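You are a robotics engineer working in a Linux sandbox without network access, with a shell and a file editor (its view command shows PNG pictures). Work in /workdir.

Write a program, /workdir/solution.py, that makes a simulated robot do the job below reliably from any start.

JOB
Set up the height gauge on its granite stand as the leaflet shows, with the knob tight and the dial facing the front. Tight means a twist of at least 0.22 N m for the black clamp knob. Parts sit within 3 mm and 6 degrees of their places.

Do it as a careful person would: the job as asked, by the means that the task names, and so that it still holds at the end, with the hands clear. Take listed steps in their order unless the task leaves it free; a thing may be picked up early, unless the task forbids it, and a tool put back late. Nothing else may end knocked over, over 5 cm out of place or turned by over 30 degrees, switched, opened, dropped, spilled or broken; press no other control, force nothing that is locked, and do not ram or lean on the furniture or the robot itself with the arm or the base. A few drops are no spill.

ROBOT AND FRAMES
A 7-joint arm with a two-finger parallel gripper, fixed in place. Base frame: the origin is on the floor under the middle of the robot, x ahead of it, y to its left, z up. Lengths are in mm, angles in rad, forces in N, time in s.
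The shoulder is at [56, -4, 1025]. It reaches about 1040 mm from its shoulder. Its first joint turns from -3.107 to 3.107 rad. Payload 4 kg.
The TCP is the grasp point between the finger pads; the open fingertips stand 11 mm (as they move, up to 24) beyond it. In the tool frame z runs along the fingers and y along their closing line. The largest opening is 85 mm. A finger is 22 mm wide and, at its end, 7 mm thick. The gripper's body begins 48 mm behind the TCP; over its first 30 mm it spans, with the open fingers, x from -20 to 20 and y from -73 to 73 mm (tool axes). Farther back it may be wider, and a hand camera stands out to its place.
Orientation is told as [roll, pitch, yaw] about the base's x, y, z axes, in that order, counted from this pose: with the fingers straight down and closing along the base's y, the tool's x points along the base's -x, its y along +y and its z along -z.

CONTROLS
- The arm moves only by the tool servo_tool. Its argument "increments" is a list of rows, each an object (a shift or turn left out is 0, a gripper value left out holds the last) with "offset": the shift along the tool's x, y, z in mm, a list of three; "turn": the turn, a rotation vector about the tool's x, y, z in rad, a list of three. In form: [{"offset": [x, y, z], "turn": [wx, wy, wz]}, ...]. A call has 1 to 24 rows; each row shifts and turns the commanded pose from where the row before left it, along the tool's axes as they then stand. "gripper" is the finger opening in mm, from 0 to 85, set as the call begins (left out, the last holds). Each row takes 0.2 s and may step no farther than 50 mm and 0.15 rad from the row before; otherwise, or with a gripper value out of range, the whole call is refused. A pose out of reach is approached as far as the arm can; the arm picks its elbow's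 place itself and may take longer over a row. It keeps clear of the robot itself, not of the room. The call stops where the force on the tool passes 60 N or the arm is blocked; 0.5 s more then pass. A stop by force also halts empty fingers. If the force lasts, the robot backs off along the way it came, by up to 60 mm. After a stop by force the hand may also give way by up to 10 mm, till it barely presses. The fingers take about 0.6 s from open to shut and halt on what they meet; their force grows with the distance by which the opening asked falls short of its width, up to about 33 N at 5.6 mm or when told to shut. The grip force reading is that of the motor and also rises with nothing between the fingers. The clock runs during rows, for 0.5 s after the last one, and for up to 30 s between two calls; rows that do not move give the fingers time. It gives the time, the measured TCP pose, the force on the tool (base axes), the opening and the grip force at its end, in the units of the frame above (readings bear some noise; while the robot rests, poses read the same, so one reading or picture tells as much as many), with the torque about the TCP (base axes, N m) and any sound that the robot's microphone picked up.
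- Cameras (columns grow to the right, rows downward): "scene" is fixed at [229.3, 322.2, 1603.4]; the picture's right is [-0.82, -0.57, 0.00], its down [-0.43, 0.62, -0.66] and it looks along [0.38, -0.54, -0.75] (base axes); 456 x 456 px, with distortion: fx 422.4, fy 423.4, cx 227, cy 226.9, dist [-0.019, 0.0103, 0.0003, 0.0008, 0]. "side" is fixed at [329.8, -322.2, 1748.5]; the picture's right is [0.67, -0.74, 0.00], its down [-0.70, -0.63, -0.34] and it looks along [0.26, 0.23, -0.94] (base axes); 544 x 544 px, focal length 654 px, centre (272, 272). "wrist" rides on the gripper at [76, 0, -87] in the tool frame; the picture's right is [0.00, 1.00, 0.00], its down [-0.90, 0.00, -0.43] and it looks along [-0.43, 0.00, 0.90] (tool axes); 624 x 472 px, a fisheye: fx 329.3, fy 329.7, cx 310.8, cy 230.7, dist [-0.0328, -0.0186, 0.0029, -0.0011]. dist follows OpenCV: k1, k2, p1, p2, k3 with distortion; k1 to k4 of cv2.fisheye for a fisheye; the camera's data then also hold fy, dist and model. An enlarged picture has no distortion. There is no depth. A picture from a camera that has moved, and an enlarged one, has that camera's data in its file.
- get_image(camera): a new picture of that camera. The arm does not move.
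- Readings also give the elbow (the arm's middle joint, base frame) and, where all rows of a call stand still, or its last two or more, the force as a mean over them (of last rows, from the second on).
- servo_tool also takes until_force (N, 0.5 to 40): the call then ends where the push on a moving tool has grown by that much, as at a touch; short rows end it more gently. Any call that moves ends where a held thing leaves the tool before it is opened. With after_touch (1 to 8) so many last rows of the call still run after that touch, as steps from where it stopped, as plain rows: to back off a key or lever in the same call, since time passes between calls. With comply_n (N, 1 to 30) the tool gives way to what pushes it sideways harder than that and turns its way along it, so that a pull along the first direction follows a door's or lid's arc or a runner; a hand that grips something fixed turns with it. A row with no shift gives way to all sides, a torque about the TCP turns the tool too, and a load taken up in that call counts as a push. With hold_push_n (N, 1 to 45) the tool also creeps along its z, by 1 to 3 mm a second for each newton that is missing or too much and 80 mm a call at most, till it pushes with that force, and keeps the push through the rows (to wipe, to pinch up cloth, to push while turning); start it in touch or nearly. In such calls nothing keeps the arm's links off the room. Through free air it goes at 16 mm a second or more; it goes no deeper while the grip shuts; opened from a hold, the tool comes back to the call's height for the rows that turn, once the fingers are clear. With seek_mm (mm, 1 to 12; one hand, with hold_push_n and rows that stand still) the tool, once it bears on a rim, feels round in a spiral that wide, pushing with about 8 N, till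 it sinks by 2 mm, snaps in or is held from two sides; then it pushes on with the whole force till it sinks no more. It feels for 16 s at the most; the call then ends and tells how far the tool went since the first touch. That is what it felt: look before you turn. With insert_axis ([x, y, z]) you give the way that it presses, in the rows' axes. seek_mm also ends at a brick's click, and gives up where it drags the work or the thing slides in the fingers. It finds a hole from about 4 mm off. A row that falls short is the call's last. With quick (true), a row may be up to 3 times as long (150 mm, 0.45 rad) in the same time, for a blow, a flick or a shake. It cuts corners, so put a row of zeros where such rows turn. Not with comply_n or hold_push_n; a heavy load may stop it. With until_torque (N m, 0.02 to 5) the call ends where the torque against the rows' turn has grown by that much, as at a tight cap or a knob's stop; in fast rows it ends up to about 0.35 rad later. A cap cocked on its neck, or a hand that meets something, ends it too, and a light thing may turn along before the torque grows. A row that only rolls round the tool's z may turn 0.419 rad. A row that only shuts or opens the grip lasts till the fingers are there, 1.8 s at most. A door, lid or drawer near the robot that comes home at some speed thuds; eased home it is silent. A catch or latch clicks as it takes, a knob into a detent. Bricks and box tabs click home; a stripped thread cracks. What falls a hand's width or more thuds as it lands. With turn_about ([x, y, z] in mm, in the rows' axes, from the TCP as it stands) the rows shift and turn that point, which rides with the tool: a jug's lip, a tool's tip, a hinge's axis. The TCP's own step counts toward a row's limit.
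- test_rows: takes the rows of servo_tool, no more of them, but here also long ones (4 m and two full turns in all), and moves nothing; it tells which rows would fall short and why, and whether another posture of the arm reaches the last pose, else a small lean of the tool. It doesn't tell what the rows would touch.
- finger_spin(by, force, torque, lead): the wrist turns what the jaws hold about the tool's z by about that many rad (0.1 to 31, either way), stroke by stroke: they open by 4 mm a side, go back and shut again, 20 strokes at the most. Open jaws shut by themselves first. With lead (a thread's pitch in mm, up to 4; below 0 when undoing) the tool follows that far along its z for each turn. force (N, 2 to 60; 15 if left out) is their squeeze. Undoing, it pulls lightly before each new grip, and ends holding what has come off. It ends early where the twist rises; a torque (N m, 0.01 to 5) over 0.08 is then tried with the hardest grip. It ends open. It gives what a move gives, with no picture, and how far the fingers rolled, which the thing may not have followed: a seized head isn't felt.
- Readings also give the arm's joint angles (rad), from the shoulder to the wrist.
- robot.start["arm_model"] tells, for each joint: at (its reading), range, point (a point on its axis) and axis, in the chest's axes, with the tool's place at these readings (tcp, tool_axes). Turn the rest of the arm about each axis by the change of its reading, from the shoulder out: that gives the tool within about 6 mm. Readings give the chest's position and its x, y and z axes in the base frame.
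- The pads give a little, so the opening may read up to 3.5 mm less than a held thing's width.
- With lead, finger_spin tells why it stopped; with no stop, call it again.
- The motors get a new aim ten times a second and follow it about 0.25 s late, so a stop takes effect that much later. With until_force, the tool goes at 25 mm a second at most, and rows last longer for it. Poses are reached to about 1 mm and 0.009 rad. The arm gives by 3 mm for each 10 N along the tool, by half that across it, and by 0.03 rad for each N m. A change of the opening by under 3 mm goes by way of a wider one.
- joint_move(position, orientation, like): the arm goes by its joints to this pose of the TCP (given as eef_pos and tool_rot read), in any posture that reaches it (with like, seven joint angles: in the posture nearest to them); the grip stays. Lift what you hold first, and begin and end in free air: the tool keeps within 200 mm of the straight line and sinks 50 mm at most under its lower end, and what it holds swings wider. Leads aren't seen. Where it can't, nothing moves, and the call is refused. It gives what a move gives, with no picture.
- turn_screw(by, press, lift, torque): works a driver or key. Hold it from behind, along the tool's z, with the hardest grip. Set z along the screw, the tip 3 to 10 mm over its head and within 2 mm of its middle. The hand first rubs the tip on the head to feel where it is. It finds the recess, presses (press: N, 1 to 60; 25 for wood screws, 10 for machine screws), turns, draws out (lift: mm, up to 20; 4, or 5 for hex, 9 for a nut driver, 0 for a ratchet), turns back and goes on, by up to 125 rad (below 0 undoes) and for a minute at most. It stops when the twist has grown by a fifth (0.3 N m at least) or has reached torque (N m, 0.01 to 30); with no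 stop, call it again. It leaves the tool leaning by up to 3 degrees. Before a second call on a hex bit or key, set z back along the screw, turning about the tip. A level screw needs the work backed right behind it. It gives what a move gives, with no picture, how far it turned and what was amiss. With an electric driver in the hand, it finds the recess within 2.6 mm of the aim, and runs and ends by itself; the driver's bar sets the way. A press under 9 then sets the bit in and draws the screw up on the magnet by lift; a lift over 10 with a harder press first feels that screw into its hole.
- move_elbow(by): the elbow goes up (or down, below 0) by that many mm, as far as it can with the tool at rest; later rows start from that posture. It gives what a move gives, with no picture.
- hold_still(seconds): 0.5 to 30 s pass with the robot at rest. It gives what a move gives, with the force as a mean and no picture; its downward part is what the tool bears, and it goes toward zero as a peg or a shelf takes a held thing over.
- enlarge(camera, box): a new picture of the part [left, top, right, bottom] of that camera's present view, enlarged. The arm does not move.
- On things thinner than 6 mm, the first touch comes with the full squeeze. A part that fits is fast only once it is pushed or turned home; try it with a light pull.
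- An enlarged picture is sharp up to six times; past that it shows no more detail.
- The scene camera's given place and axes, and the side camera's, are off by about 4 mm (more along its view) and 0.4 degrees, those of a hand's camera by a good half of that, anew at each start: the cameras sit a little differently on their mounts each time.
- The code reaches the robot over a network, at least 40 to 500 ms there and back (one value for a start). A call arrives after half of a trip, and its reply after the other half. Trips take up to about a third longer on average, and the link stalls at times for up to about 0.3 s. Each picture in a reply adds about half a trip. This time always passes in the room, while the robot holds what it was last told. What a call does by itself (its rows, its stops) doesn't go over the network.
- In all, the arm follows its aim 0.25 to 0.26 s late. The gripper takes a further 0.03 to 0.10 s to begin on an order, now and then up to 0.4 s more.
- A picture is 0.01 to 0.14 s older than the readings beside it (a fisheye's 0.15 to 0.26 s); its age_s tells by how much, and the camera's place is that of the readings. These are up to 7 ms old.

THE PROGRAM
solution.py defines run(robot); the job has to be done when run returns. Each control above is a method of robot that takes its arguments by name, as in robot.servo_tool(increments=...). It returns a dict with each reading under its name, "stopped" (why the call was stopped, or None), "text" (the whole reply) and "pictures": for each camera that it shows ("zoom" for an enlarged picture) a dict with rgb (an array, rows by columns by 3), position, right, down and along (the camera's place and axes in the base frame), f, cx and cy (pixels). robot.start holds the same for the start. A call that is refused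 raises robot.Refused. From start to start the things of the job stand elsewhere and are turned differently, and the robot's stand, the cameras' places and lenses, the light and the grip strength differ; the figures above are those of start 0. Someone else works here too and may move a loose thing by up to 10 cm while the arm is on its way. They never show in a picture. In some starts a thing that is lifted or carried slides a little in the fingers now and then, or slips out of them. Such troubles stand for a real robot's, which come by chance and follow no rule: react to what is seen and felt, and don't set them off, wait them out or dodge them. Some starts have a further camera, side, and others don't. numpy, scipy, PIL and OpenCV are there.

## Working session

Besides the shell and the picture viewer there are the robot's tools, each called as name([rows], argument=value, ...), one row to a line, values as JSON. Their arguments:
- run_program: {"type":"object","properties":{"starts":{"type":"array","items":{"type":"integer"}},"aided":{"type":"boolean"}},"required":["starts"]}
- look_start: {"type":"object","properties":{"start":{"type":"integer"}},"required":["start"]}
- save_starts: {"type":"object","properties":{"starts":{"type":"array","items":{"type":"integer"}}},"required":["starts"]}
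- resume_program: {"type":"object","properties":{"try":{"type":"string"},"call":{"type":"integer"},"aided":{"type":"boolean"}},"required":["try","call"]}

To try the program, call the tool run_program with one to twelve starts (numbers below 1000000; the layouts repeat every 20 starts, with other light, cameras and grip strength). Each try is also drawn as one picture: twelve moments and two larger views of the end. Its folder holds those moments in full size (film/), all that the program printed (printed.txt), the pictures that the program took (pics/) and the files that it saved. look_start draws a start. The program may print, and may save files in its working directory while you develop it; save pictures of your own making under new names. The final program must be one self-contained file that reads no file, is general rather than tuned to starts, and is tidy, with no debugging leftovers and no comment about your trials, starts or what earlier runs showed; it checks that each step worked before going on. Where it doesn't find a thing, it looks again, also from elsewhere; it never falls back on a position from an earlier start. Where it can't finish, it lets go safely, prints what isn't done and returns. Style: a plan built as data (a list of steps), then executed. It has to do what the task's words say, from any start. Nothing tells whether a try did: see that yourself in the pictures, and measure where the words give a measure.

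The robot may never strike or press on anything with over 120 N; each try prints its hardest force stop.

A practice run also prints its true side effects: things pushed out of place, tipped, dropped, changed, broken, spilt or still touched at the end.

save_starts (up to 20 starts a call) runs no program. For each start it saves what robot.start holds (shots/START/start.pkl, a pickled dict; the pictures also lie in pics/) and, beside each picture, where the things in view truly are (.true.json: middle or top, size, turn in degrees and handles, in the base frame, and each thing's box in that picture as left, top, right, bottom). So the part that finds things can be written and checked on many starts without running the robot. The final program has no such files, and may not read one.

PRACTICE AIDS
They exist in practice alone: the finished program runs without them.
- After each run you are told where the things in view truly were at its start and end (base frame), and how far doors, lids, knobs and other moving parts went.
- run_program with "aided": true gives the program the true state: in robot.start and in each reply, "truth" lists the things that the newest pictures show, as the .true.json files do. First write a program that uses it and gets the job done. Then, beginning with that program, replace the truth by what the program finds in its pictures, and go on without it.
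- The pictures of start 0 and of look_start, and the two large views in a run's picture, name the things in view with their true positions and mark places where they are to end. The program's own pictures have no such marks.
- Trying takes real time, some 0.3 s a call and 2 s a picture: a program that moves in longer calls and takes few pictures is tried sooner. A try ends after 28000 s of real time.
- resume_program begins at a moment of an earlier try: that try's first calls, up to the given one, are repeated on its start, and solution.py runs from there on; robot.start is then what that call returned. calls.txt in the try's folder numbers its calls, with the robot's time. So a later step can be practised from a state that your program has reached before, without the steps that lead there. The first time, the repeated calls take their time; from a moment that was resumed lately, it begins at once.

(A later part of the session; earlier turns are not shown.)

```bash
cd /workdir && wc -l src/*.py && cat build.sh && cat src/a_geometry.py src/b_things.py
```

```text
  184 src/a_geometry.py
  184 src/b_things.py
  358 src/c_vision.py
  383 src/d_motion.py
  107 src/e_grips.py
  514 src/f_job.py
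 1730 total
#!/bin/bash
# ./build.sh [final|dump]
cd /workdir
cat src/a_geometry.py src/b_things.py src/c_vision.py src/d_motion.py src/e_grips.py src/f_job.py > solution.py
if [ "$1" != final ]; then cat dev/debug.py >> solution.py; fi
if [ "$1" = dump ]; then echo "_S['dump'] = True" >> solution.py; fi
python -m py_compile solution.py && wc -l solution.py
"""Sets up the height gauge on its granite stand, in the order of the leaflet.

The parts are found with the hand camera: coarsely by their colours, finely by
fitting their edges.  Grips and paths are chosen against a simple model of the
hand, the arm's reach and the things on the bench.  Lengths are in mm, angles
in rad; a pose is a 4 x 4 matrix in the robot's base frame.
"""
import contextlib
import copy
import functools
import itertools
from collections import namedtuple

import cv2
import numpy as np
from scipy.optimize import least_squares
from scipy.spatial.transform import Rotation

PI = np.pi
X, Y, UP = np.eye(3)
HERE = np.eye(4)


# ---------------------------------------------------------------- geometry

def unit(v):
    return v / np.maximum(np.linalg.norm(v, axis=-1, keepdims=True), 1e-12)


def wrap(angle):
    return (angle + PI) % (2 * PI) - PI


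def frame(origin=(0, 0, 0), axes=HERE[:3, :3]):
    pose = np.eye(4)
    pose[:3, :3], pose[:3, 3] = axes, origin
    return pose


def shift(x=0.0, y=0.0, z=0.0):
    return frame((x, y, z))


def turn(vector, about=(0, 0, 0)):
    """A turn by a rotation vector about a point."""
    axes = Rotation.from_rotvec(vector).as_matrix()
    return frame(about - axes @ about, axes)


def raised(pose, height):
    return shift(z=height) @ pose


def backed(pose, distance):
    return pose @ shift(z=-distance)


def inverse(pose):
    return frame(-pose[:3, :3].T @ pose[:3, 3], pose[:3, :3].T)


def place(pose, points):
    return points @ pose[:3, :3].T + pose[:3, 3]


def rotation_vector(pose):
    return Rotation.from_matrix(pose[:3, :3]).as_rotvec()


def twist(six):
    """The pose made of a shift and a rotation vector."""
    return frame(six[:3]) @ turn(six[3:])


def apart(a, b):
    """The distance and the angle between two poses."""
    step = inverse(a) @ b
    return np.linalg.norm(step[:3, 3]), np.linalg.norm(rotation_vector(step))


def swing(a, b):
    """The shortest rotation vector that takes direction a to direction b."""
    axis = np.cross(a, b)
    return unit(axis) * np.arctan2(np.linalg.norm(axis), a @ b)


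def ramp(value, low, high):
    return np.clip((value - low) / (high - low), 0, 1)


class Solid:
    """A box, or a cylinder along the z of its own frame."""

    def __init__(self, pose, half, is_round, paint=None):
        self.pose, self.half = pose, np.asarray(half, float)
        self.is_round, self.paint = is_round, paint

    def moved(self, pose):
        return Solid(pose @ self.pose, self.half, self.is_round, self.paint)

    def local(self, points):
        return (points - self.pose[:3, 3]) @ self.pose[:3, :3]

    def distance(self, points):
        """The signed distance of points from the surface."""
        p = self.local(points)
        if self.is_round:
            over = np.c_[np.hypot(p[:, 0], p[:, 1]), np.abs(p[:, 2])] - self.half[1:]
        else:
            over = np.abs(p) - self.half
        return np.linalg.norm(np.maximum(over, 0), axis=1) + np.minimum(over.max(1), 0)

    def depth(self, eye, rays, shrink=0.0):
        """How far unit rays from the eye go till they meet it; infinite where they miss."""
        start, rays = self.local(eye), rays @ self.pose[:3, :3]
        rays = np.where(np.abs(rays) < 1e-9, 1e-9, rays)
        half = np.maximum(self.half - shrink, 1e-3)
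        a, b = (-half - start) / rays, (half - start) / rays
        near, far = np.minimum(a, b).max(1), np.maximum(a, b).min(1)
        if self.is_round:
            square = (rays[:, :2] ** 2).sum(1)
            middle = -(rays[:, :2] @ start[:2]) / square
            chord = middle ** 2 - (start[:2] @ start[:2] - half[0] ** 2) / square
            root = np.sqrt(np.maximum(chord, 0))
            near = np.maximum(near, middle - root)
            far = np.where(chord > 0, np.minimum(far, middle + root), -np.inf)
        return np.where((near < far) & (near > 0), near, np.inf)

    def skin(self, spacing):
        """Points spread over the surface."""
        ticks = [np.linspace(-h, h, int(np.ceil(2 * h / spacing)) + 1) for h in self.half]
        grid = np.stack(np.meshgrid(*ticks), -1).reshape(-1, 3)
        grid = grid[(np.abs(grid) > self.half - 1e-6).any(1)]
        if self.is_round:
            grid[:, :2] = unit(grid[:, :2]) * np.abs(grid[:, :2]).max(1, keepdims=True)
        return place(self.pose, grid)

    def outline(self, eye):
        """The two lines along which the eye sees a cylinder end."""
        across = self.local(eye) * [1, 1, 0]
        radius, length = self.half[1:]
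        near = min(radius / max(np.linalg.norm(across), 1e-6), 0.99)
        curves = []
        for side in (-1, 1):
            foot = radius * (near * unit(across)
                             + side * np.sqrt(1 - near ** 2) * np.cross(UP, unit(across)))
            curves.append(line(foot - UP * length * 0.8, foot + UP * length * 0.8, self.pose, max(0.9, length / 22)))
        return curves


def box(xs, ys, zs, paint=None):
    spans = np.array([xs, ys, zs], float)
    return Solid(frame(spans.mean(1)), np.ptp(spans, axis=1) / 2, False, paint)


def rod(radius, z0, z1, paint=None, at=HERE):
    return Solid(at @ shift(z=(z0 + z1) / 2), (radius, radius, abs(z1 - z0) / 2), True, paint)


def line(a, b, at=HERE, spacing=2.5):
    """A curve is an array of rows: point, tangent, and which side is the brighter (or 0)."""
    a, b = place(at, np.array([a, b], float))
    count = max(2, int(np.linalg.norm(b - a) / spacing))
    steps = (np.arange(count)[:, None] + 0.5) / count
    return np.c_[a + steps * (b - a), np.tile(unit(b - a), (count, 1)), np.zeros(count)]


def arc(radius, z, at=HERE, span=(0, 2 * PI), bright=0, spacing=2.0):
    """bright is 1 where the inside of the arc is the brighter side, -1 for the outside."""
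    count = max(4, int(max(radius, 6) * (span[1] - span[0]) / spacing))
    angles = span[0] + (span[1] - span[0]) * (np.arange(count) + 0.5) / count
    out = np.c_[np.cos(angles), np.sin(angles), np.zeros(count)]
    return np.c_[place(at, radius * out + UP * z), np.cross(UP, out) @ at[:3, :3].T,
                 np.full(count, bright)]


def box_edges(xs, ys, zs, corner, spacing=2.5):
    """The level edges of a box whose upright edges are rounded."""
    curves = []
    for z in zs:
        curves += [line((xs[0] + corner, y, z), (xs[1] - corner, y, z), spacing=spacing) for y in ys]
        curves += [line((x, ys[0] + corner, z), (x, ys[1] - corner, z), spacing=spacing) for x in xs]
    return curves


# ---------------------------------------------------------------- the things

class Thing:
    """The shape of a thing, in its own frame.

    solids stand for its bulk, marks are holes and patches on them, curves are
    its edges, and the cylinders in outlined show an outline too.  rests are the
    ways it can lie, each as (turn, number of headings that look different[,
    height of the origin]).  twin turns it over into its own shape.  paint is the
    colour to look for.  A grip is (frame with y along the closing line, width,
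    bites); a bite tells how far the fingertips pass the frame's origin, and how far
    to the side of it the middle of the pads lies.
    """

    def __init__(self, name, solids, curves, rests, paint, marks=(), outlined=(), grips=(), twin=None):
        self.name, self.solids, self.marks = name, solids, list(marks)
        self.curves, self.outlined = np.vstack(curves), [solids[i] for i in outlined]
        self.paint, self.grips, self.twins = paint, grips, [HERE] + ([] if twin is None else [twin])
        self.is_round = rests[0][1] == 1
        self.skin = np.vstack([solid.skin(5) for solid in solids])
        self.middle = (self.skin.min(0) + self.skin.max(0)) / 2
        self.radius = np.linalg.norm(self.skin - self.middle, axis=1).max()
        self.rests = [(shift(z=height[0]) @ turn(vector) if height else self.on(turn(vector), 0), headings)
                      for vector, headings, *height in rests]

    def on(self, pose, floor):
        """The pose, raised or lowered till the thing touches the floor."""
        return raised(pose, floor - place(pose, self.skin)[:, 2].min())

    def carrying(self, parts):
        """The thing with parts on it, each given with its pose."""
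        whole = copy.copy(self)
        for part, pose in parts:
            curves = np.c_[place(pose, part.curves[:, :3]), part.curves[:, 3:6] @ pose[:3, :3].T, part.curves[:, 6]]
            whole.curves, whole.solids = np.vstack([whole.curves, curves]), whole.solids + part.at(pose)
        return whole

    def at(self, pose):
        return [solid.moved(pose) for solid in self.solids]

    def centre(self, pose):
        return place(pose, self.middle)

    def tidied(self, pose):
        """The same shape in the same place: the right way up and, if round, with its y level."""
        pose = max((pose @ twin for twin in self.twins), key=lambda twin: twin[2, 2])
        return pose @ turn(UP * np.arctan2(-pose[2, 1], -pose[2, 0])) if self.is_round else pose

    def alike(self, pose, model):
        """The same shape in the same place, with its frame turned as nearly as can be like a model."""
        pose = min((pose @ twin for twin in self.twins), key=lambda twin: -twin[:3, 2] @ model[:3, 2])
        step = inverse(pose) @ model
        spin = np.arctan2(step[1, 0] - step[0, 1], step[0, 0] + step[1, 1])
        return pose @ turn(UP * spin) if self.is_round else pose

    def laid(self, pose, floor):
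        """The way to rest on a floor that is nearest to a pose."""
        pose = self.tidied(pose)
        rest, pose = max(((rest, pose @ twin) for rest, _ in self.rests for twin in self.twins),
                         key=lambda pair: pair[0][2, :3] @ pair[1][2, :3])
        pose = turn(swing(pose[:3, :3] @ rest[2, :3], UP), self.centre(pose)) @ pose
        return raised(pose, floor + rest[2, 3] - pose[2, 3])

    def edges(self, pose, eye):
        """Points, tangents and bright sides of the edges that the thing itself leaves in sight."""
        eye = place(inverse(pose), eye)
        curves = np.vstack([self.curves] + [c for s in self.outlined for c in s.outline(eye)])
        curves = curves[in_sight(curves[:, :3], eye, self.solids)]
        return place(pose, curves[:, :3]), curves[:, 3:6] @ pose[:3, :3].T, curves[:, 6]


def in_sight(points, eye, solids, shrink=0.7):
    reach = np.linalg.norm(points - eye, axis=1)
    rays = (points - eye) / reach[:, None]
    seen = np.ones(len(points), bool)
    for solid in solids:
        seen &= solid.depth(eye, rays, shrink) > reach
    return seen


def round_rests(lean):
    """A mushroom stands on its stalk, on its head or on its rim, or leans on stalk and rim."""
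    return [(UP * 0, 1), (Y * PI, 1), (Y * PI / 2, 24), (Y * lean, 24)]


SOCKET, COLUMN, DIAL_HOLE = shift(y=-30), shift(y=35), shift(y=-65)
D_ARC = (PI - 0.6, 2 * PI + 0.6)
CORNERS = [(2.3, -8.7), (2.3, 8.7)]  # bites that let a leaning hand grip close to the bench
FACING = turn(X * PI / 2)  # z points out of the dial's face

STAND = Thing(
    "granite stand",
    [box((-75, 75), (-65, 65), (0, 38), "stone"), rod(10, 38, 168.7, at=COLUMN), rod(4, 168.7, 182, at=COLUMN)],
    box_edges((-74.6, 74.6), (-64.6, 64.6), [37.4], 6, spacing=5)
    + [arc(16.05, 37.9, SOCKET, bright=1), arc(12.3, 37.9, SOCKET, bright=-1),
       arc(9.75, 168.7, COLUMN, D_ARC, spacing=1), arc(3, 182, COLUMN, spacing=1.5)],
    rests=[(UP * 0, 36)], paint="stone",
    marks=[rod(16, 37, 38.2, "brass", SOCKET), rod(12.5, 37, 38.4, "dark", SOCKET)])

ANVIL = Thing(
    "round anvil",
    [rod(21, 10, 24), rod(12, 0, 10)],
    [arc(20.4, 24), arc(21, 10.6), arc(20.4, 10), arc(12, 1), arc(11, 0)]
    + [arc(radius + side * 0.38, 24, bright=-side, spacing=3) for radius in (6, 11, 16) for side in (-1, 1)],
    rests=round_rests(0.73), paint="steel", outlined=[0, 1],
    marks=[rod(20.6, 9.9, 24.1, "steel"), rod(11.4, -0.1, 1, "steel")],
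    grips=[(shift(z=18), 42, [(5.5, 0), (3, 0)] + CORNERS)])

SLEEVE = Thing(
    "brass sleeve",
    [rod(16, 0, 108, "brass")],
    [arc(radius, z, spacing=1.5) for radius in (15.75, 11.6) for z in (0, 108)],
    rests=[(UP * 0, 1), (Y * PI / 2, 36)], paint="brass", outlined=[0],
    marks=[rod(11, -0.1, 108.1)], twin=turn(Y * PI, UP * 54),
    grips=[(shift(z=z), 32, [(8, 0), (3, 0)]) for z in (86, 62)])

ARM = Thing(
    "blue arm",
    [box((-17, 17), (-81, 19), (0, 24), "blue")],
    box_edges((-16.95, 16.95), (-81.1, 18.9), [0.2, 23.8], 8)
    + [curve for z in (0, 24) for curve in
       (arc(10.43, z, span=D_ARC, spacing=1), line((-6, 7.37, z), (6, 7.37, z), spacing=1),
        arc(4.33, z, DIAL_HOLE, spacing=1.2))],
    rests=[(UP * 0, 36), (Y * PI / 2, 36)], paint="blue",
    marks=[rod(9.5, -0.1, 24.1, "hole", shift(y=-1)), rod(4.4, -0.1, 24.1, "hole", DIAL_HOLE)],
    grips=[(shift(y=y, z=12) @ roll @ turn(UP * side * PI / 2), width, [(8, 0), (5, 0), (2, 0)]) for side in (-1, 1)
           for y, roll, width in ((-18, HERE, 34), (-50, HERE, 34), (-31, shift(x=10) @ turn(Y * PI / 2), 24))],
    twin=turn(Y * PI, UP * 12))

KNOB = Thing(
    "black knob",
    [rod(17, 6, 19, "dark"), rod(14.5, 19, 22, "dark"), rod(11.5, 0, 6, "dark")],
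    [arc(14.4, 22), arc(16.75, 19.1), arc(17, 6.3), arc(11.5, 0)],
    rests=round_rests(0.76), paint="dark", outlined=[0],
    grips=[(shift(z=12), 34, [(7, 0), (4, 0)] + CORNERS)])

DIAL = Thing(
    "dial gauge",
    [rod(28, 3.6, 9.6, "dark", FACING), rod(26, -8.8, 3.6, "steel", FACING), rod(3.5, 25, 35),
     rod(7, -31.5, -25), rod(4, -57.5, -31.5), rod(2, -71.5, -57.5)],
    [arc(radius, z, FACING, bright=bright, spacing=3) for radius, z, bright in
     ((27.6, 9.6, 0), (28, 3.9, 0), (26, 2.3, 0), (26, -7.5, 0), (24.45, -9, 0), (24.7, 9.3, 1), (1.5, 10, -1))]
    + [arc(2.8, 35), arc(3.5, 34.2), arc(6.9, -31.5), line((-1, 0, -71.5), (1, 0, -71.5), spacing=0.5)],
    rests=[(UP * 0, 36, 79.5), (X * PI / 2, 36), (-X * PI / 2, 36), (Y * 1.19, 36), (-Y * 1.19, 36),
           (UP * 0, 36, 31.5)],
    paint="shiny", outlined=[0, 1, 2, 3, 4, 5],
    marks=[rod(24.6, 9, 9.7, "steel", FACING), rod(3, -70, -26, "shiny")],
    grips=[(shift(z=4) @ turn(UP * heading), 19, [(12, 0), (6, 0)]) for heading in (0, PI)]
    + [(shift(y=y) @ turn(UP * side * PI / 2), width, bites) for side in (-1, 1) for y, width, bites in
       ((-6.8, 56, [(9, 0), (6, 0)]), (1.3, 52, [(3, 0)] + CORNERS))])

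HOLDER = Thing(
    "gauge holder",
    [box((-35, 35), (-30, 30), (0, 48), "wood")],
    box_edges((-35, 35), (-30, 30), [0.3, 47.8], 6),
    rests=[(UP * 0, 36)], paint="wood", marks=[rod(5, 47, 48.1)])

TILE = Thing(
    "anvil holder",
    [box((-28, 28), (-28, 28), (0, 14), "steel")],
    box_edges((-27.7, 27.7), (-27.7, 27.7), [13.8], 6),
    rests=[(UP * 0, 24)], paint="steel", marks=[rod(13, 13, 14.1)])


def fingertip(opening):
    """How far the fingertips stand beyond the TCP."""
    return np.sqrt(57.15 ** 2 - (opening / 2 - 5.5) ** 2) - 33


def finger_solids(opening):
    """The fingers and the palm, in the tool's frame."""
    tip, inner = fingertip(opening), opening / 2
    solids = [box((-17, 17), (-42, 42), (-98, -48))]
    for side in (-1, 1):
        for x, y0, y1, z0, z1 in ((11, 0, 7, -8, 0), (11, 0, 13.5, -40, -6), (18, 1, 31, -52, -34)):
            solids.append(box((-x, x), (side * (inner + y0), side * (inner + y1)), (tip + z0, tip + z1)))
        solids.append(box((-20, 20), (side * max(0.6 * inner + 3, 8), side * (60 + 0.3 * inner)), (-90, tip - 50)))
    return solids


WRIST_SOLIDS = [rod(39, -265, -97), rod(52, -360, -265), box((-56, -30), (-17, 17), (-115, -78)),
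                box((35, 96), (-14, 14), (-122, -82)), box((30, 75), (-47, 47), (-166, -138))]
```

```bash
cd /workdir && cat src/c_vision.py
```

```text
# ---------------------------------------------------------------- seeing

class Lens:
    """What is learnt about the hand camera: its mounting error and how it shows the mat."""

    def __init__(self):
        self.mount = HERE
        self.mat = None


class View:
    """One picture of the hand camera, with the solids of the hand that stand in it."""

    def __init__(self, picture, lens, hand):
        self.picture, self.lens, self.hand = picture, lens, hand
        self.rgb = np.asarray(picture["rgb"], np.float32)
        vivid = 2.5 * self.rgb - 1.5 * self.rgb.mean(2, keepdims=True)  # grey on green makes a faint edge
        self.smooth = cv2.GaussianBlur(vivid, (0, 0), 1.0)
        u, _, vt = np.linalg.svd(np.c_[picture["right"], picture["down"], picture["along"]])
        self.given = frame(picture["position"], u @ vt)

    @property
    def pose(self):
        return self.given @ self.lens.mount

    @property
    def eye(self):
        return self.pose[:3, 3]

    def pixel_size(self, points):
        return np.linalg.norm(points - self.eye, axis=-1) / self.picture["f"]

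    def project(self, points):
        return project(self.picture, place(inverse(self.pose), points))

    def sample(self, image, points):
        pixels = self.project(points).astype(np.float32)
        return cv2.remap(image, pixels[..., 0], pixels[..., 1], cv2.INTER_LINEAR,
                         borderMode=cv2.BORDER_REPLICATE)

    def shows(self, points, others=()):
        """Which points are inside the picture and hidden neither by the hand nor by others."""
        pixels = self.project(points)
        inside = ((pixels > 3) & (pixels < np.array(self.rgb.shape[1::-1]) - 4)).all(1)
        return (inside & in_sight(points, self.eye, self.hand, 0)
                & in_sight(points, self.eye, others, 0.3))

    def edge_field(self):
        """The way the edges run at each pixel, as a vector of twice their angle."""
        gx, gy = (cv2.Sobel(self.smooth, -1, *order, scale=0.25) for order in ((1, 0), (0, 1)))
        xx, yy, xy = (gx * gx).sum(2), (gy * gy).sum(2), (gx * gy).sum(2)
        return np.dstack([yy - xx, -2 * xy]) / (xx + yy + 60)[..., None]

    def paints(self, grid, blur):
        """How well each point of a grid, seen with a blur in mm, fits each paint."""
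        sigma = blur / self.pixel_size(grid.mean((0, 1)))
        colours = np.log(self.sample(cv2.GaussianBlur(self.rgb, (0, 0), sigma), grid) + 6)
        shown = self.shows(grid.reshape(-1, 3)).reshape(grid.shape[:2])
        return paints_of(colours - self.lens.mat, shown), shown


def project(camera, points):
    """The pixels of points that are given in the camera's own frame."""
    flat = points[..., :2] / np.maximum(points[..., 2:], 1e-3)
    if camera.get("model") == "fisheye":
        off = np.linalg.norm(points[..., :2], axis=-1, keepdims=True)
        angle = np.arctan2(off, points[..., 2:])
        bent = angle * np.polyval([*camera["dist"][::-1], 1], np.minimum(angle, 1.2) ** 2)
        flat = points[..., :2] * bent / np.maximum(off, 1e-9)
    return flat * [camera["f"], camera.get("fy", camera["f"])] + [camera["cx"], camera["cy"]]


def paints_of(colours, shown):
    """Sorts log colours, taken relative to the green mat, into the paints of the things."""
    red, blue = colours[..., 0] - colours[..., 1], colours[..., 2] - colours[..., 1]
    mat = ramp(np.hypot(red, blue), 0.12, 0.07)
    on_mat = shown & (mat > 0.5)
    light = colours[..., 1] - (np.median(colours[..., 1][on_mat]) if on_mat.sum() > 200 else 0)
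    warm = ramp(red, 0.0, 0.07) * ramp(blue, -0.1, -0.18)
    woody = ramp(red + 0.5 * blue, 0.11, 0.2)
    azure = ramp(blue - red, 0.3, 0.5) * ramp(blue, 0.2, 0.35)
    grey = ramp(np.hypot(red - 0.13, blue - 0.095), 0.13, 0.08)
    grey = np.maximum(grey, ramp(np.abs(light), 0.55, 0.8) * (1 - warm) * (1 - azure) * np.maximum(light > 0, 1 - mat))
    found = {"mat": mat, "blue": azure, "brass": warm * (1 - woody), "wood": warm * woody,
             "shiny": grey, "dark": grey * ramp(light, -0.1, -0.35), "steel": grey * ramp(light, -0.25, 0.05),
             "stone": grey * ramp(light, 0.4, 0.2), "paper": grey * ramp(light, 0.2, 0.35),
             "hole": ramp(light, -0.4, -0.8)}
    return {name: value.astype(np.float32) for name, value in found.items()}


def plane_grid(centre, u, v, reach, pitch):
    ticks = np.arange(-int(reach / pitch), int(reach / pitch) + 1) * pitch
    return centre + ticks[None, :, None] * u + ticks[:, None, None] * v


def stencils(thing, pose, eye, grid, rim):
    """Masks of where each paint of the thing would show on a grid, and of a rim around it."""
    rays = unit(grid.reshape(-1, 3) - eye)
    solids = thing.solids + thing.marks
    depths = np.array([solid.moved(pose).depth(eye, rays) for solid in solids])
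    front = np.where(np.isfinite(depths.min(0)), depths.argmin(0), -1).reshape(grid.shape[:2])
    masks = {paint: np.isin(front, [i for i, s in enumerate(solids) if s.paint == paint])
             for paint in {solid.paint for solid in solids} - {None}}
    gap = cv2.distanceTransform((front < 0).astype(np.uint8), cv2.DIST_L2, 3)
    masks["rim"] = (gap > 1) & (gap < 1 + rim)
    return {paint: mask for paint, mask in masks.items() if mask.sum() > 3}


def match_colours(thing, view, spot, floor, coarse=1):
    """Poses of the thing, resting at the floor's height near a spot, ranked by their colours."""
    eye, pitch = view.eye, max(1.0, thing.radius / 32) * coarse
    along = unit(spot - eye)
    u = unit(np.cross(view.pose[:3, 1], along))
    v = np.cross(along, u)
    size = 1.2 * thing.radius + 6
    wide, grid = (plane_grid(spot, u, v, size + extra, pitch) for extra in (20 + thing.radius / 4, 0))
    paints, shown = view.paints(wide, pitch / 2)
    paints["rim"] = np.max([paints["mat"], paints["wood"], 0.6 - 0.6 * paints[thing.paint]], 0)
    paints = {name: np.where(shown, value, np.float32(0.45)) for name, value in paints.items()}

    def on_ray(pose, point):
        centre = thing.centre(pose)
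        return frame(eye + (point - eye) * (centre[2] - eye[2]) / (point[2] - eye[2]) - centre) @ pose

    ranked = []
    for kind, (rest, headings) in enumerate(thing.rests):
        for heading in np.arange(0, headings, coarse) * 2 * PI / headings:
            pose = on_ray(shift(z=floor) @ turn(UP * heading) @ rest, spot)
            masks = stencils(thing, pose, eye, grid, 1 + 3 / coarse)
            weights = {paint: mask.sum() ** 0.35 for paint, mask in masks.items()}
            if not weights:
                continue
            score = sum(weights[paint] * cv2.matchTemplate(paints[paint], np.float32(mask / mask.sum()), cv2.TM_CCORR)
                        for paint, mask in masks.items()) / sum(weights.values())
            _, best, _, (column, row) = cv2.minMaxLoc(score)
            ranked.append((best, on_ray(pose, wide[row + len(grid) // 2, column + len(grid) // 2]), kind))
    return sorted(ranked, key=lambda entry: -entry[0])


def edge_gaps(view, thing, pose, window, others):
    """For the thing's edge points in sight: their normals, how far off the picture has
    an edge along these, and whether it has one within the window."""
    points, tangents, bright = thing.edges(pose, view.eye)
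    normals = np.cross(tangents, unit(points - view.eye))
    keep = view.shows(points, others) & (np.linalg.norm(normals, axis=1) > 0.2)
    points, normals, bright = points[keep], unit(normals[keep]), bright[keep]
    if not len(points):
        return points, normals, np.zeros(0), np.zeros(0, bool)
    step = np.maximum(view.pixel_size(points) * 0.7, window / 15)
    offsets = np.arange(-18, 19) * step[:, None]
    profile = view.sample(view.smooth, points[:, None] + normals[:, None] * offsets[..., None])
    change = profile[:, 2:] - profile[:, :-2]
    slope = np.linalg.norm(change, axis=2) * (change.sum(2) * bright[:, None] >= 0)
    before, here, after = slope[:, :-2], slope[:, 1:-1], slope[:, 2:]
    offsets = offsets[:, 2:-2]
    is_peak = (here >= before) & (here > after) & (np.abs(offsets) < window + step[:, None])
    peaks = np.sqrt(here) * is_peak * np.exp(-(offsets / window) ** 2)
    pick = np.arange(len(points)), peaks.argmax(1)
    a, b, c = before[pick], here[pick], after[pick]
    gaps = offsets[pick] + step * np.clip(0.5 * (a - c) / np.minimum(a - 2 * b + c, -1e-6), -0.5, 0.5)
    return points, normals, gaps, (peaks[pick] > 0) & (b > 4)


def edge_quality(views, thing, pose, others=()):
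    """The share and the number of the edge points in sight that lie on an edge of the pictures."""
    found = [edge_gaps(view, thing, pose, 1.2, others)[2:] for view in views]
    hits = np.concatenate([seen & (np.abs(gaps) < 0.45) for gaps, seen in found])
    return hits.sum() / max(len(hits), 30 * len(views)), hits.sum()


def leverage(points, normals, axes):
    """How far points move along their normals with shifts and turns about some axes."""
    return np.c_[normals @ axes[:3, :3], np.cross(points - axes[:3, 3], normals) @ axes[:3, :3]]


def fit_edges(views, thing, pose, axes, play, others=(), windows=(3, 2, 1.5, 1, 0.7, 0.6), mount_play=None):
    """Moves the pose till the thing's edges lie on those of the pictures.

    play tells how freely it shifts along and turns about the given axes.  With
    mount_play the camera's mounting is corrected too.
    """
    lens = views[0].lens
    play = np.r_[play, mount_play] if mount_play else np.array(play)
    gone = np.zeros(len(play))
    for window in windows:
        rows, gaps = [], []
        for view in views:
            points, normals, gap, seen = edge_gaps(view, thing, pose, window, others)
            both = np.c_[leverage(points, normals, axes), -leverage(points, normals, view.pose)]
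            rows.append(both[seen, :len(play)])
            gaps.append(gap[seen])
        rows, gaps = np.vstack(rows), np.concatenate(gaps)
        step = np.zeros(len(play))
        for scale in (0.6, 0.4, 0.3, 0.25, 0.25):
            weighted = rows.T * 6 / (1 + ((gaps - rows @ step) / (scale * window)) ** 2) ** 2
            step = np.linalg.solve(weighted @ rows + np.diag(play ** -2.0), weighted @ gaps - gone / play ** 2)
        gone += step
        pose = axes @ twist(step[:6]) @ inverse(axes) @ pose
        if mount_play:
            lens.mount = lens.mount @ twist(step[6:])
    return pose


SCATTER = np.r_[np.zeros((1, 6)), np.random.default_rng(0).uniform(-1, 1, (2500, 6))]
ON_FLOOR = (20, 20, 0.3, 0.002, 0.002, 0.5)
LOOSE = (20, 20, 2, 0.1, 0.1, 0.5)
IN_HAND = (5, 0.5, 5, 0.015, 0.1, 0.015)
UNMOVED = (0.5, 0.5, 0.5, 0.005, 0.005, 0.005)
FREE = (20, 20, 20, 0.5, 0.5, 0.5)

Fit = namedtuple("Fit", "merit share pose")
NO_FIT = Fit(0, 0, None)


def best_of(fits):
    return max(fits, key=lambda fit: fit.merit, default=NO_FIT)


def explore(views, thing, pose, axes, reach, blur, others=(), count=2):
    """Shifts and turns a pose within a reach; gives those whose edges run best along the pictures'."""
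    twists = SCATTER * reach
    turns = Rotation.from_rotvec(twists[:, 3:]).as_matrix().transpose(0, 2, 1) @ axes[:3, :3].T
    origins, scores = place(axes, twists[:, None, :3]), np.zeros(len(twists))
    for view in views:
        points, tangents, _ = thing.edges(pose, view.eye)
        keep = np.flatnonzero(view.shows(points, others))
        if len(keep) >= 10:
            keep = keep[::len(keep) // 100 + 1]
            field = cv2.GaussianBlur(view.edge_field, (0, 0), blur / view.pixel_size(points.mean(0)))
            moved = place(inverse(axes), points[keep]) @ turns + origins
            run = unit(view.project(moved + tangents[keep] @ axes[:3, :3] @ turns * 0.1) - view.project(moved))
            cosine, sine = np.moveaxis(view.sample(field, moved), -1, 0)
            scores += (cosine * (run[..., 0] ** 2 - run[..., 1] ** 2) + sine * 2 * run.prod(-1)).mean(1)
    poses, size = [], np.r_[[1] * 3, [thing.radius / 2] * 3]
    for _ in range(count):
        best = twists[scores.argmax()]
        poses.append(axes @ twist(best) @ inverse(axes) @ pose)
        scores[np.linalg.norm((twists - best) * size, axis=1) < 3 * blur] = -np.inf
    return poses


def polish(views, thing, pose, axes, play, others=()):
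    """Fits a pose that is nearly right, and rates it."""
    pose = fit_edges(views, thing, pose, axes, play, others, (2, 2, 1.5, 1.5, 1, 1, 0.7))
    share, hits = edge_quality(views, thing, pose, others)
    return Fit(share * hits ** 0.3, share, pose)


def refit(views, thing, pose, others, play=LOOSE, leeway=6):
    """Finds a resting thing close to a known pose."""
    axes = frame(thing.centre(pose))
    poses = explore(views, thing, pose, axes, (leeway, leeway, 0, 0, 0, 0.13), 0.7, others)
    return best_of(polish(views, thing, near, axes, play, others) for near in [pose] + poses)


def refit_freely(views, thing, pose, others):
    """Finds a thing that looks as at the pose in the first view, but may be nearer, farther or aslant."""
    along = unit(thing.centre(pose) - views[0].eye)
    axes = frame(thing.centre(pose)) @ turn(swing(-UP, along))
    fits = []
    for rough in explore(views, thing, pose, axes, (4, 4, 35, 0.6, 0.6, 0.15), 2, others, 3):
        axes = frame(thing.centre(rough))
        near, = explore(views, thing, rough, axes, (3, 3, 5, 0.15, 0.15, 0.1), 1, others, 1)
        fits.append(polish(views, thing, near, axes, FREE, others))
    return best_of(fits)


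def likely_poses(view, thing, spot, floor):
    """The resting poses whose colours fit best, a few for each way to rest."""
    ranked, kept = match_colours(thing, view, spot, floor), []
    for colour_fit, pose, kind in ranked:
        alike = [other for _, other, other_kind in kept if other_kind == kind]
        if (colour_fit > max(0.5, ranked[0][0] - 0.2) and len(alike) < 3
                and all(apart(pose, other)[1] > 0.3 for other in alike)):
            kept.append((colour_fit, pose, kind))
    return kept


def find_stem(views, pose, others):
    """Fits a dial gauge that lies flat, trying either side up and every heading of its stem."""
    poses = [pose]
    for side in (pose, pose @ turn(UP * PI, Y * -0.5)):
        poses += explore(views, DIAL, side, side @ FACING, (0.5, 0.5, 0.5, 0, 0, PI), 0.7, others, 3)
    return best_of(polish(views, DIAL, pose, frame(DIAL.centre(pose)), LOOSE, others) for pose in poses)


def recognise(views, thing, spot, floors, others):
    """The best fit of the thing near a spot, resting on one of some floors or, given two views, anyhow."""
    def rated(fit, colour_fit):
        return fit._replace(merit=fit.merit * colour_fit * (1 + 0.05 * fit.pose[2, 2]))

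    guesses = [guess for floor in floors for guess in likely_poses(views[0], thing, spot, floor)]
    best = best_of(rated(refit(views, thing, pose, others, leeway=4), colour_fit) for colour_fit, pose, _ in guesses)
    if len(views) > 1 and best.share < 0.75:
        guesses = sorted(guesses, key=lambda guess: -guess[0])[:8]
        best = best_of([best] + [rated(refit_freely(views, thing, pose, others), fit) for fit, pose, _ in guesses])
    if thing is DIAL and best.merit and abs(best.pose[2, 1]) > 0.6:
        return find_stem(views, best.pose, others)
    return best


class Overview:
    """A whole picture, laid flat on the bench."""

    PITCH = 3.0

    def __init__(self, view, bench):
        self.view = view
        self.grid = plane_grid(np.array([600.0, 0, bench]), X, Y, 660, self.PITCH)[:, 90:-90]
        if view.lens.mat is None:
            view.lens.mat = self.mat_colour()
        self.paints, self.shown = view.paints(self.grid, 1.0)
        self.boards = self.find_boards()
        self.mat = self.shown & (self.paints["mat"] > 0.5)

    def mat_colour(self):
        middle = self.grid[120:-120, 70:-90]
        shown = self.view.shows(middle.reshape(-1, 3))
        return np.median(np.log(self.view.sample(self.view.rgb, middle).reshape(-1, 3)[shown] + 6), 0)

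    def find_boards(self):
        """The lower edges of the leaflets that stand at the back, each as its two ends."""
        paper = cv2.morphologyEx(np.uint8(self.paints["paper"] > 0.5), cv2.MORPH_CLOSE, np.ones((3, 3)))
        count, labels, stats, _ = cv2.connectedComponentsWithStats(paper)
        boards = []
        for label in range(1, count):
            rows = np.flatnonzero((labels == label).any(1))
            foot = self.grid[rows, (labels == label)[rows].argmax(1)]
            if len(rows) * self.PITCH < 150 or np.median(foot[:, 0]) < 550:
                continue
            ends = foot[np.array(list(itertools.combinations(range(0, len(foot), 6), 2)))]
            normals = np.cross(unit(ends[:, 1] - ends[:, 0]), UP)
            on_line = np.abs(((foot - ends[:, :1]) * normals[:, None]).sum(2)) < self.PITCH
            edge = foot[on_line[(on_line.sum(1) * (normals[:, 0] > 0.8)).argmax()]]
            if len(edge) * self.PITCH > 120:
                slope = np.polyfit(edge[:, 1], edge[:, 0], 1)
                boards.append(np.array([[np.polyval(slope, y), y, edge[0, 2]] for y in edge[[0, -1], 1]]))
        return boards

    def spots(self, thing, known, count=5):
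        """Places on the bench, off the known solids, where a patch of the thing's paint and size stands out."""
        size = min(np.ptp(thing.skin, axis=0)[:2].mean(), 100) / self.PITCH
        free = in_sight(self.grid.reshape(-1, 3), self.view.eye, known, -4).reshape(self.shown.shape)
        paint = self.paints[thing.paint] * self.shown * free
        score = cv2.GaussianBlur(paint, (0, 0), size / 4) - 0.7 * cv2.GaussianBlur(paint, (0, 0), size / 1.5)
        score *= cv2.GaussianBlur(self.paints["mat"] * self.shown, (0, 0), size / 2 + 6) > 0.2
        score *= unit(self.view.eye - self.grid)[..., 2] > 0.75
        for a, b in self.boards:
            along, behind = (self.grid - a) @ unit(b - a), (self.grid - a) @ np.cross(unit(b - a), UP)
            score[(behind > 25) & (along > -30) & (along < np.linalg.norm(b - a) + 30)] = 0
        spots = []
        while len(spots) < count and score.max() > 0.08:
            spots.append(self.grid[np.unravel_index(score.argmax(), score.shape)])
            score[np.linalg.norm(self.grid - spots[-1], axis=2) < max(35, thing.radius * 0.7)] = 0
        return spots
```

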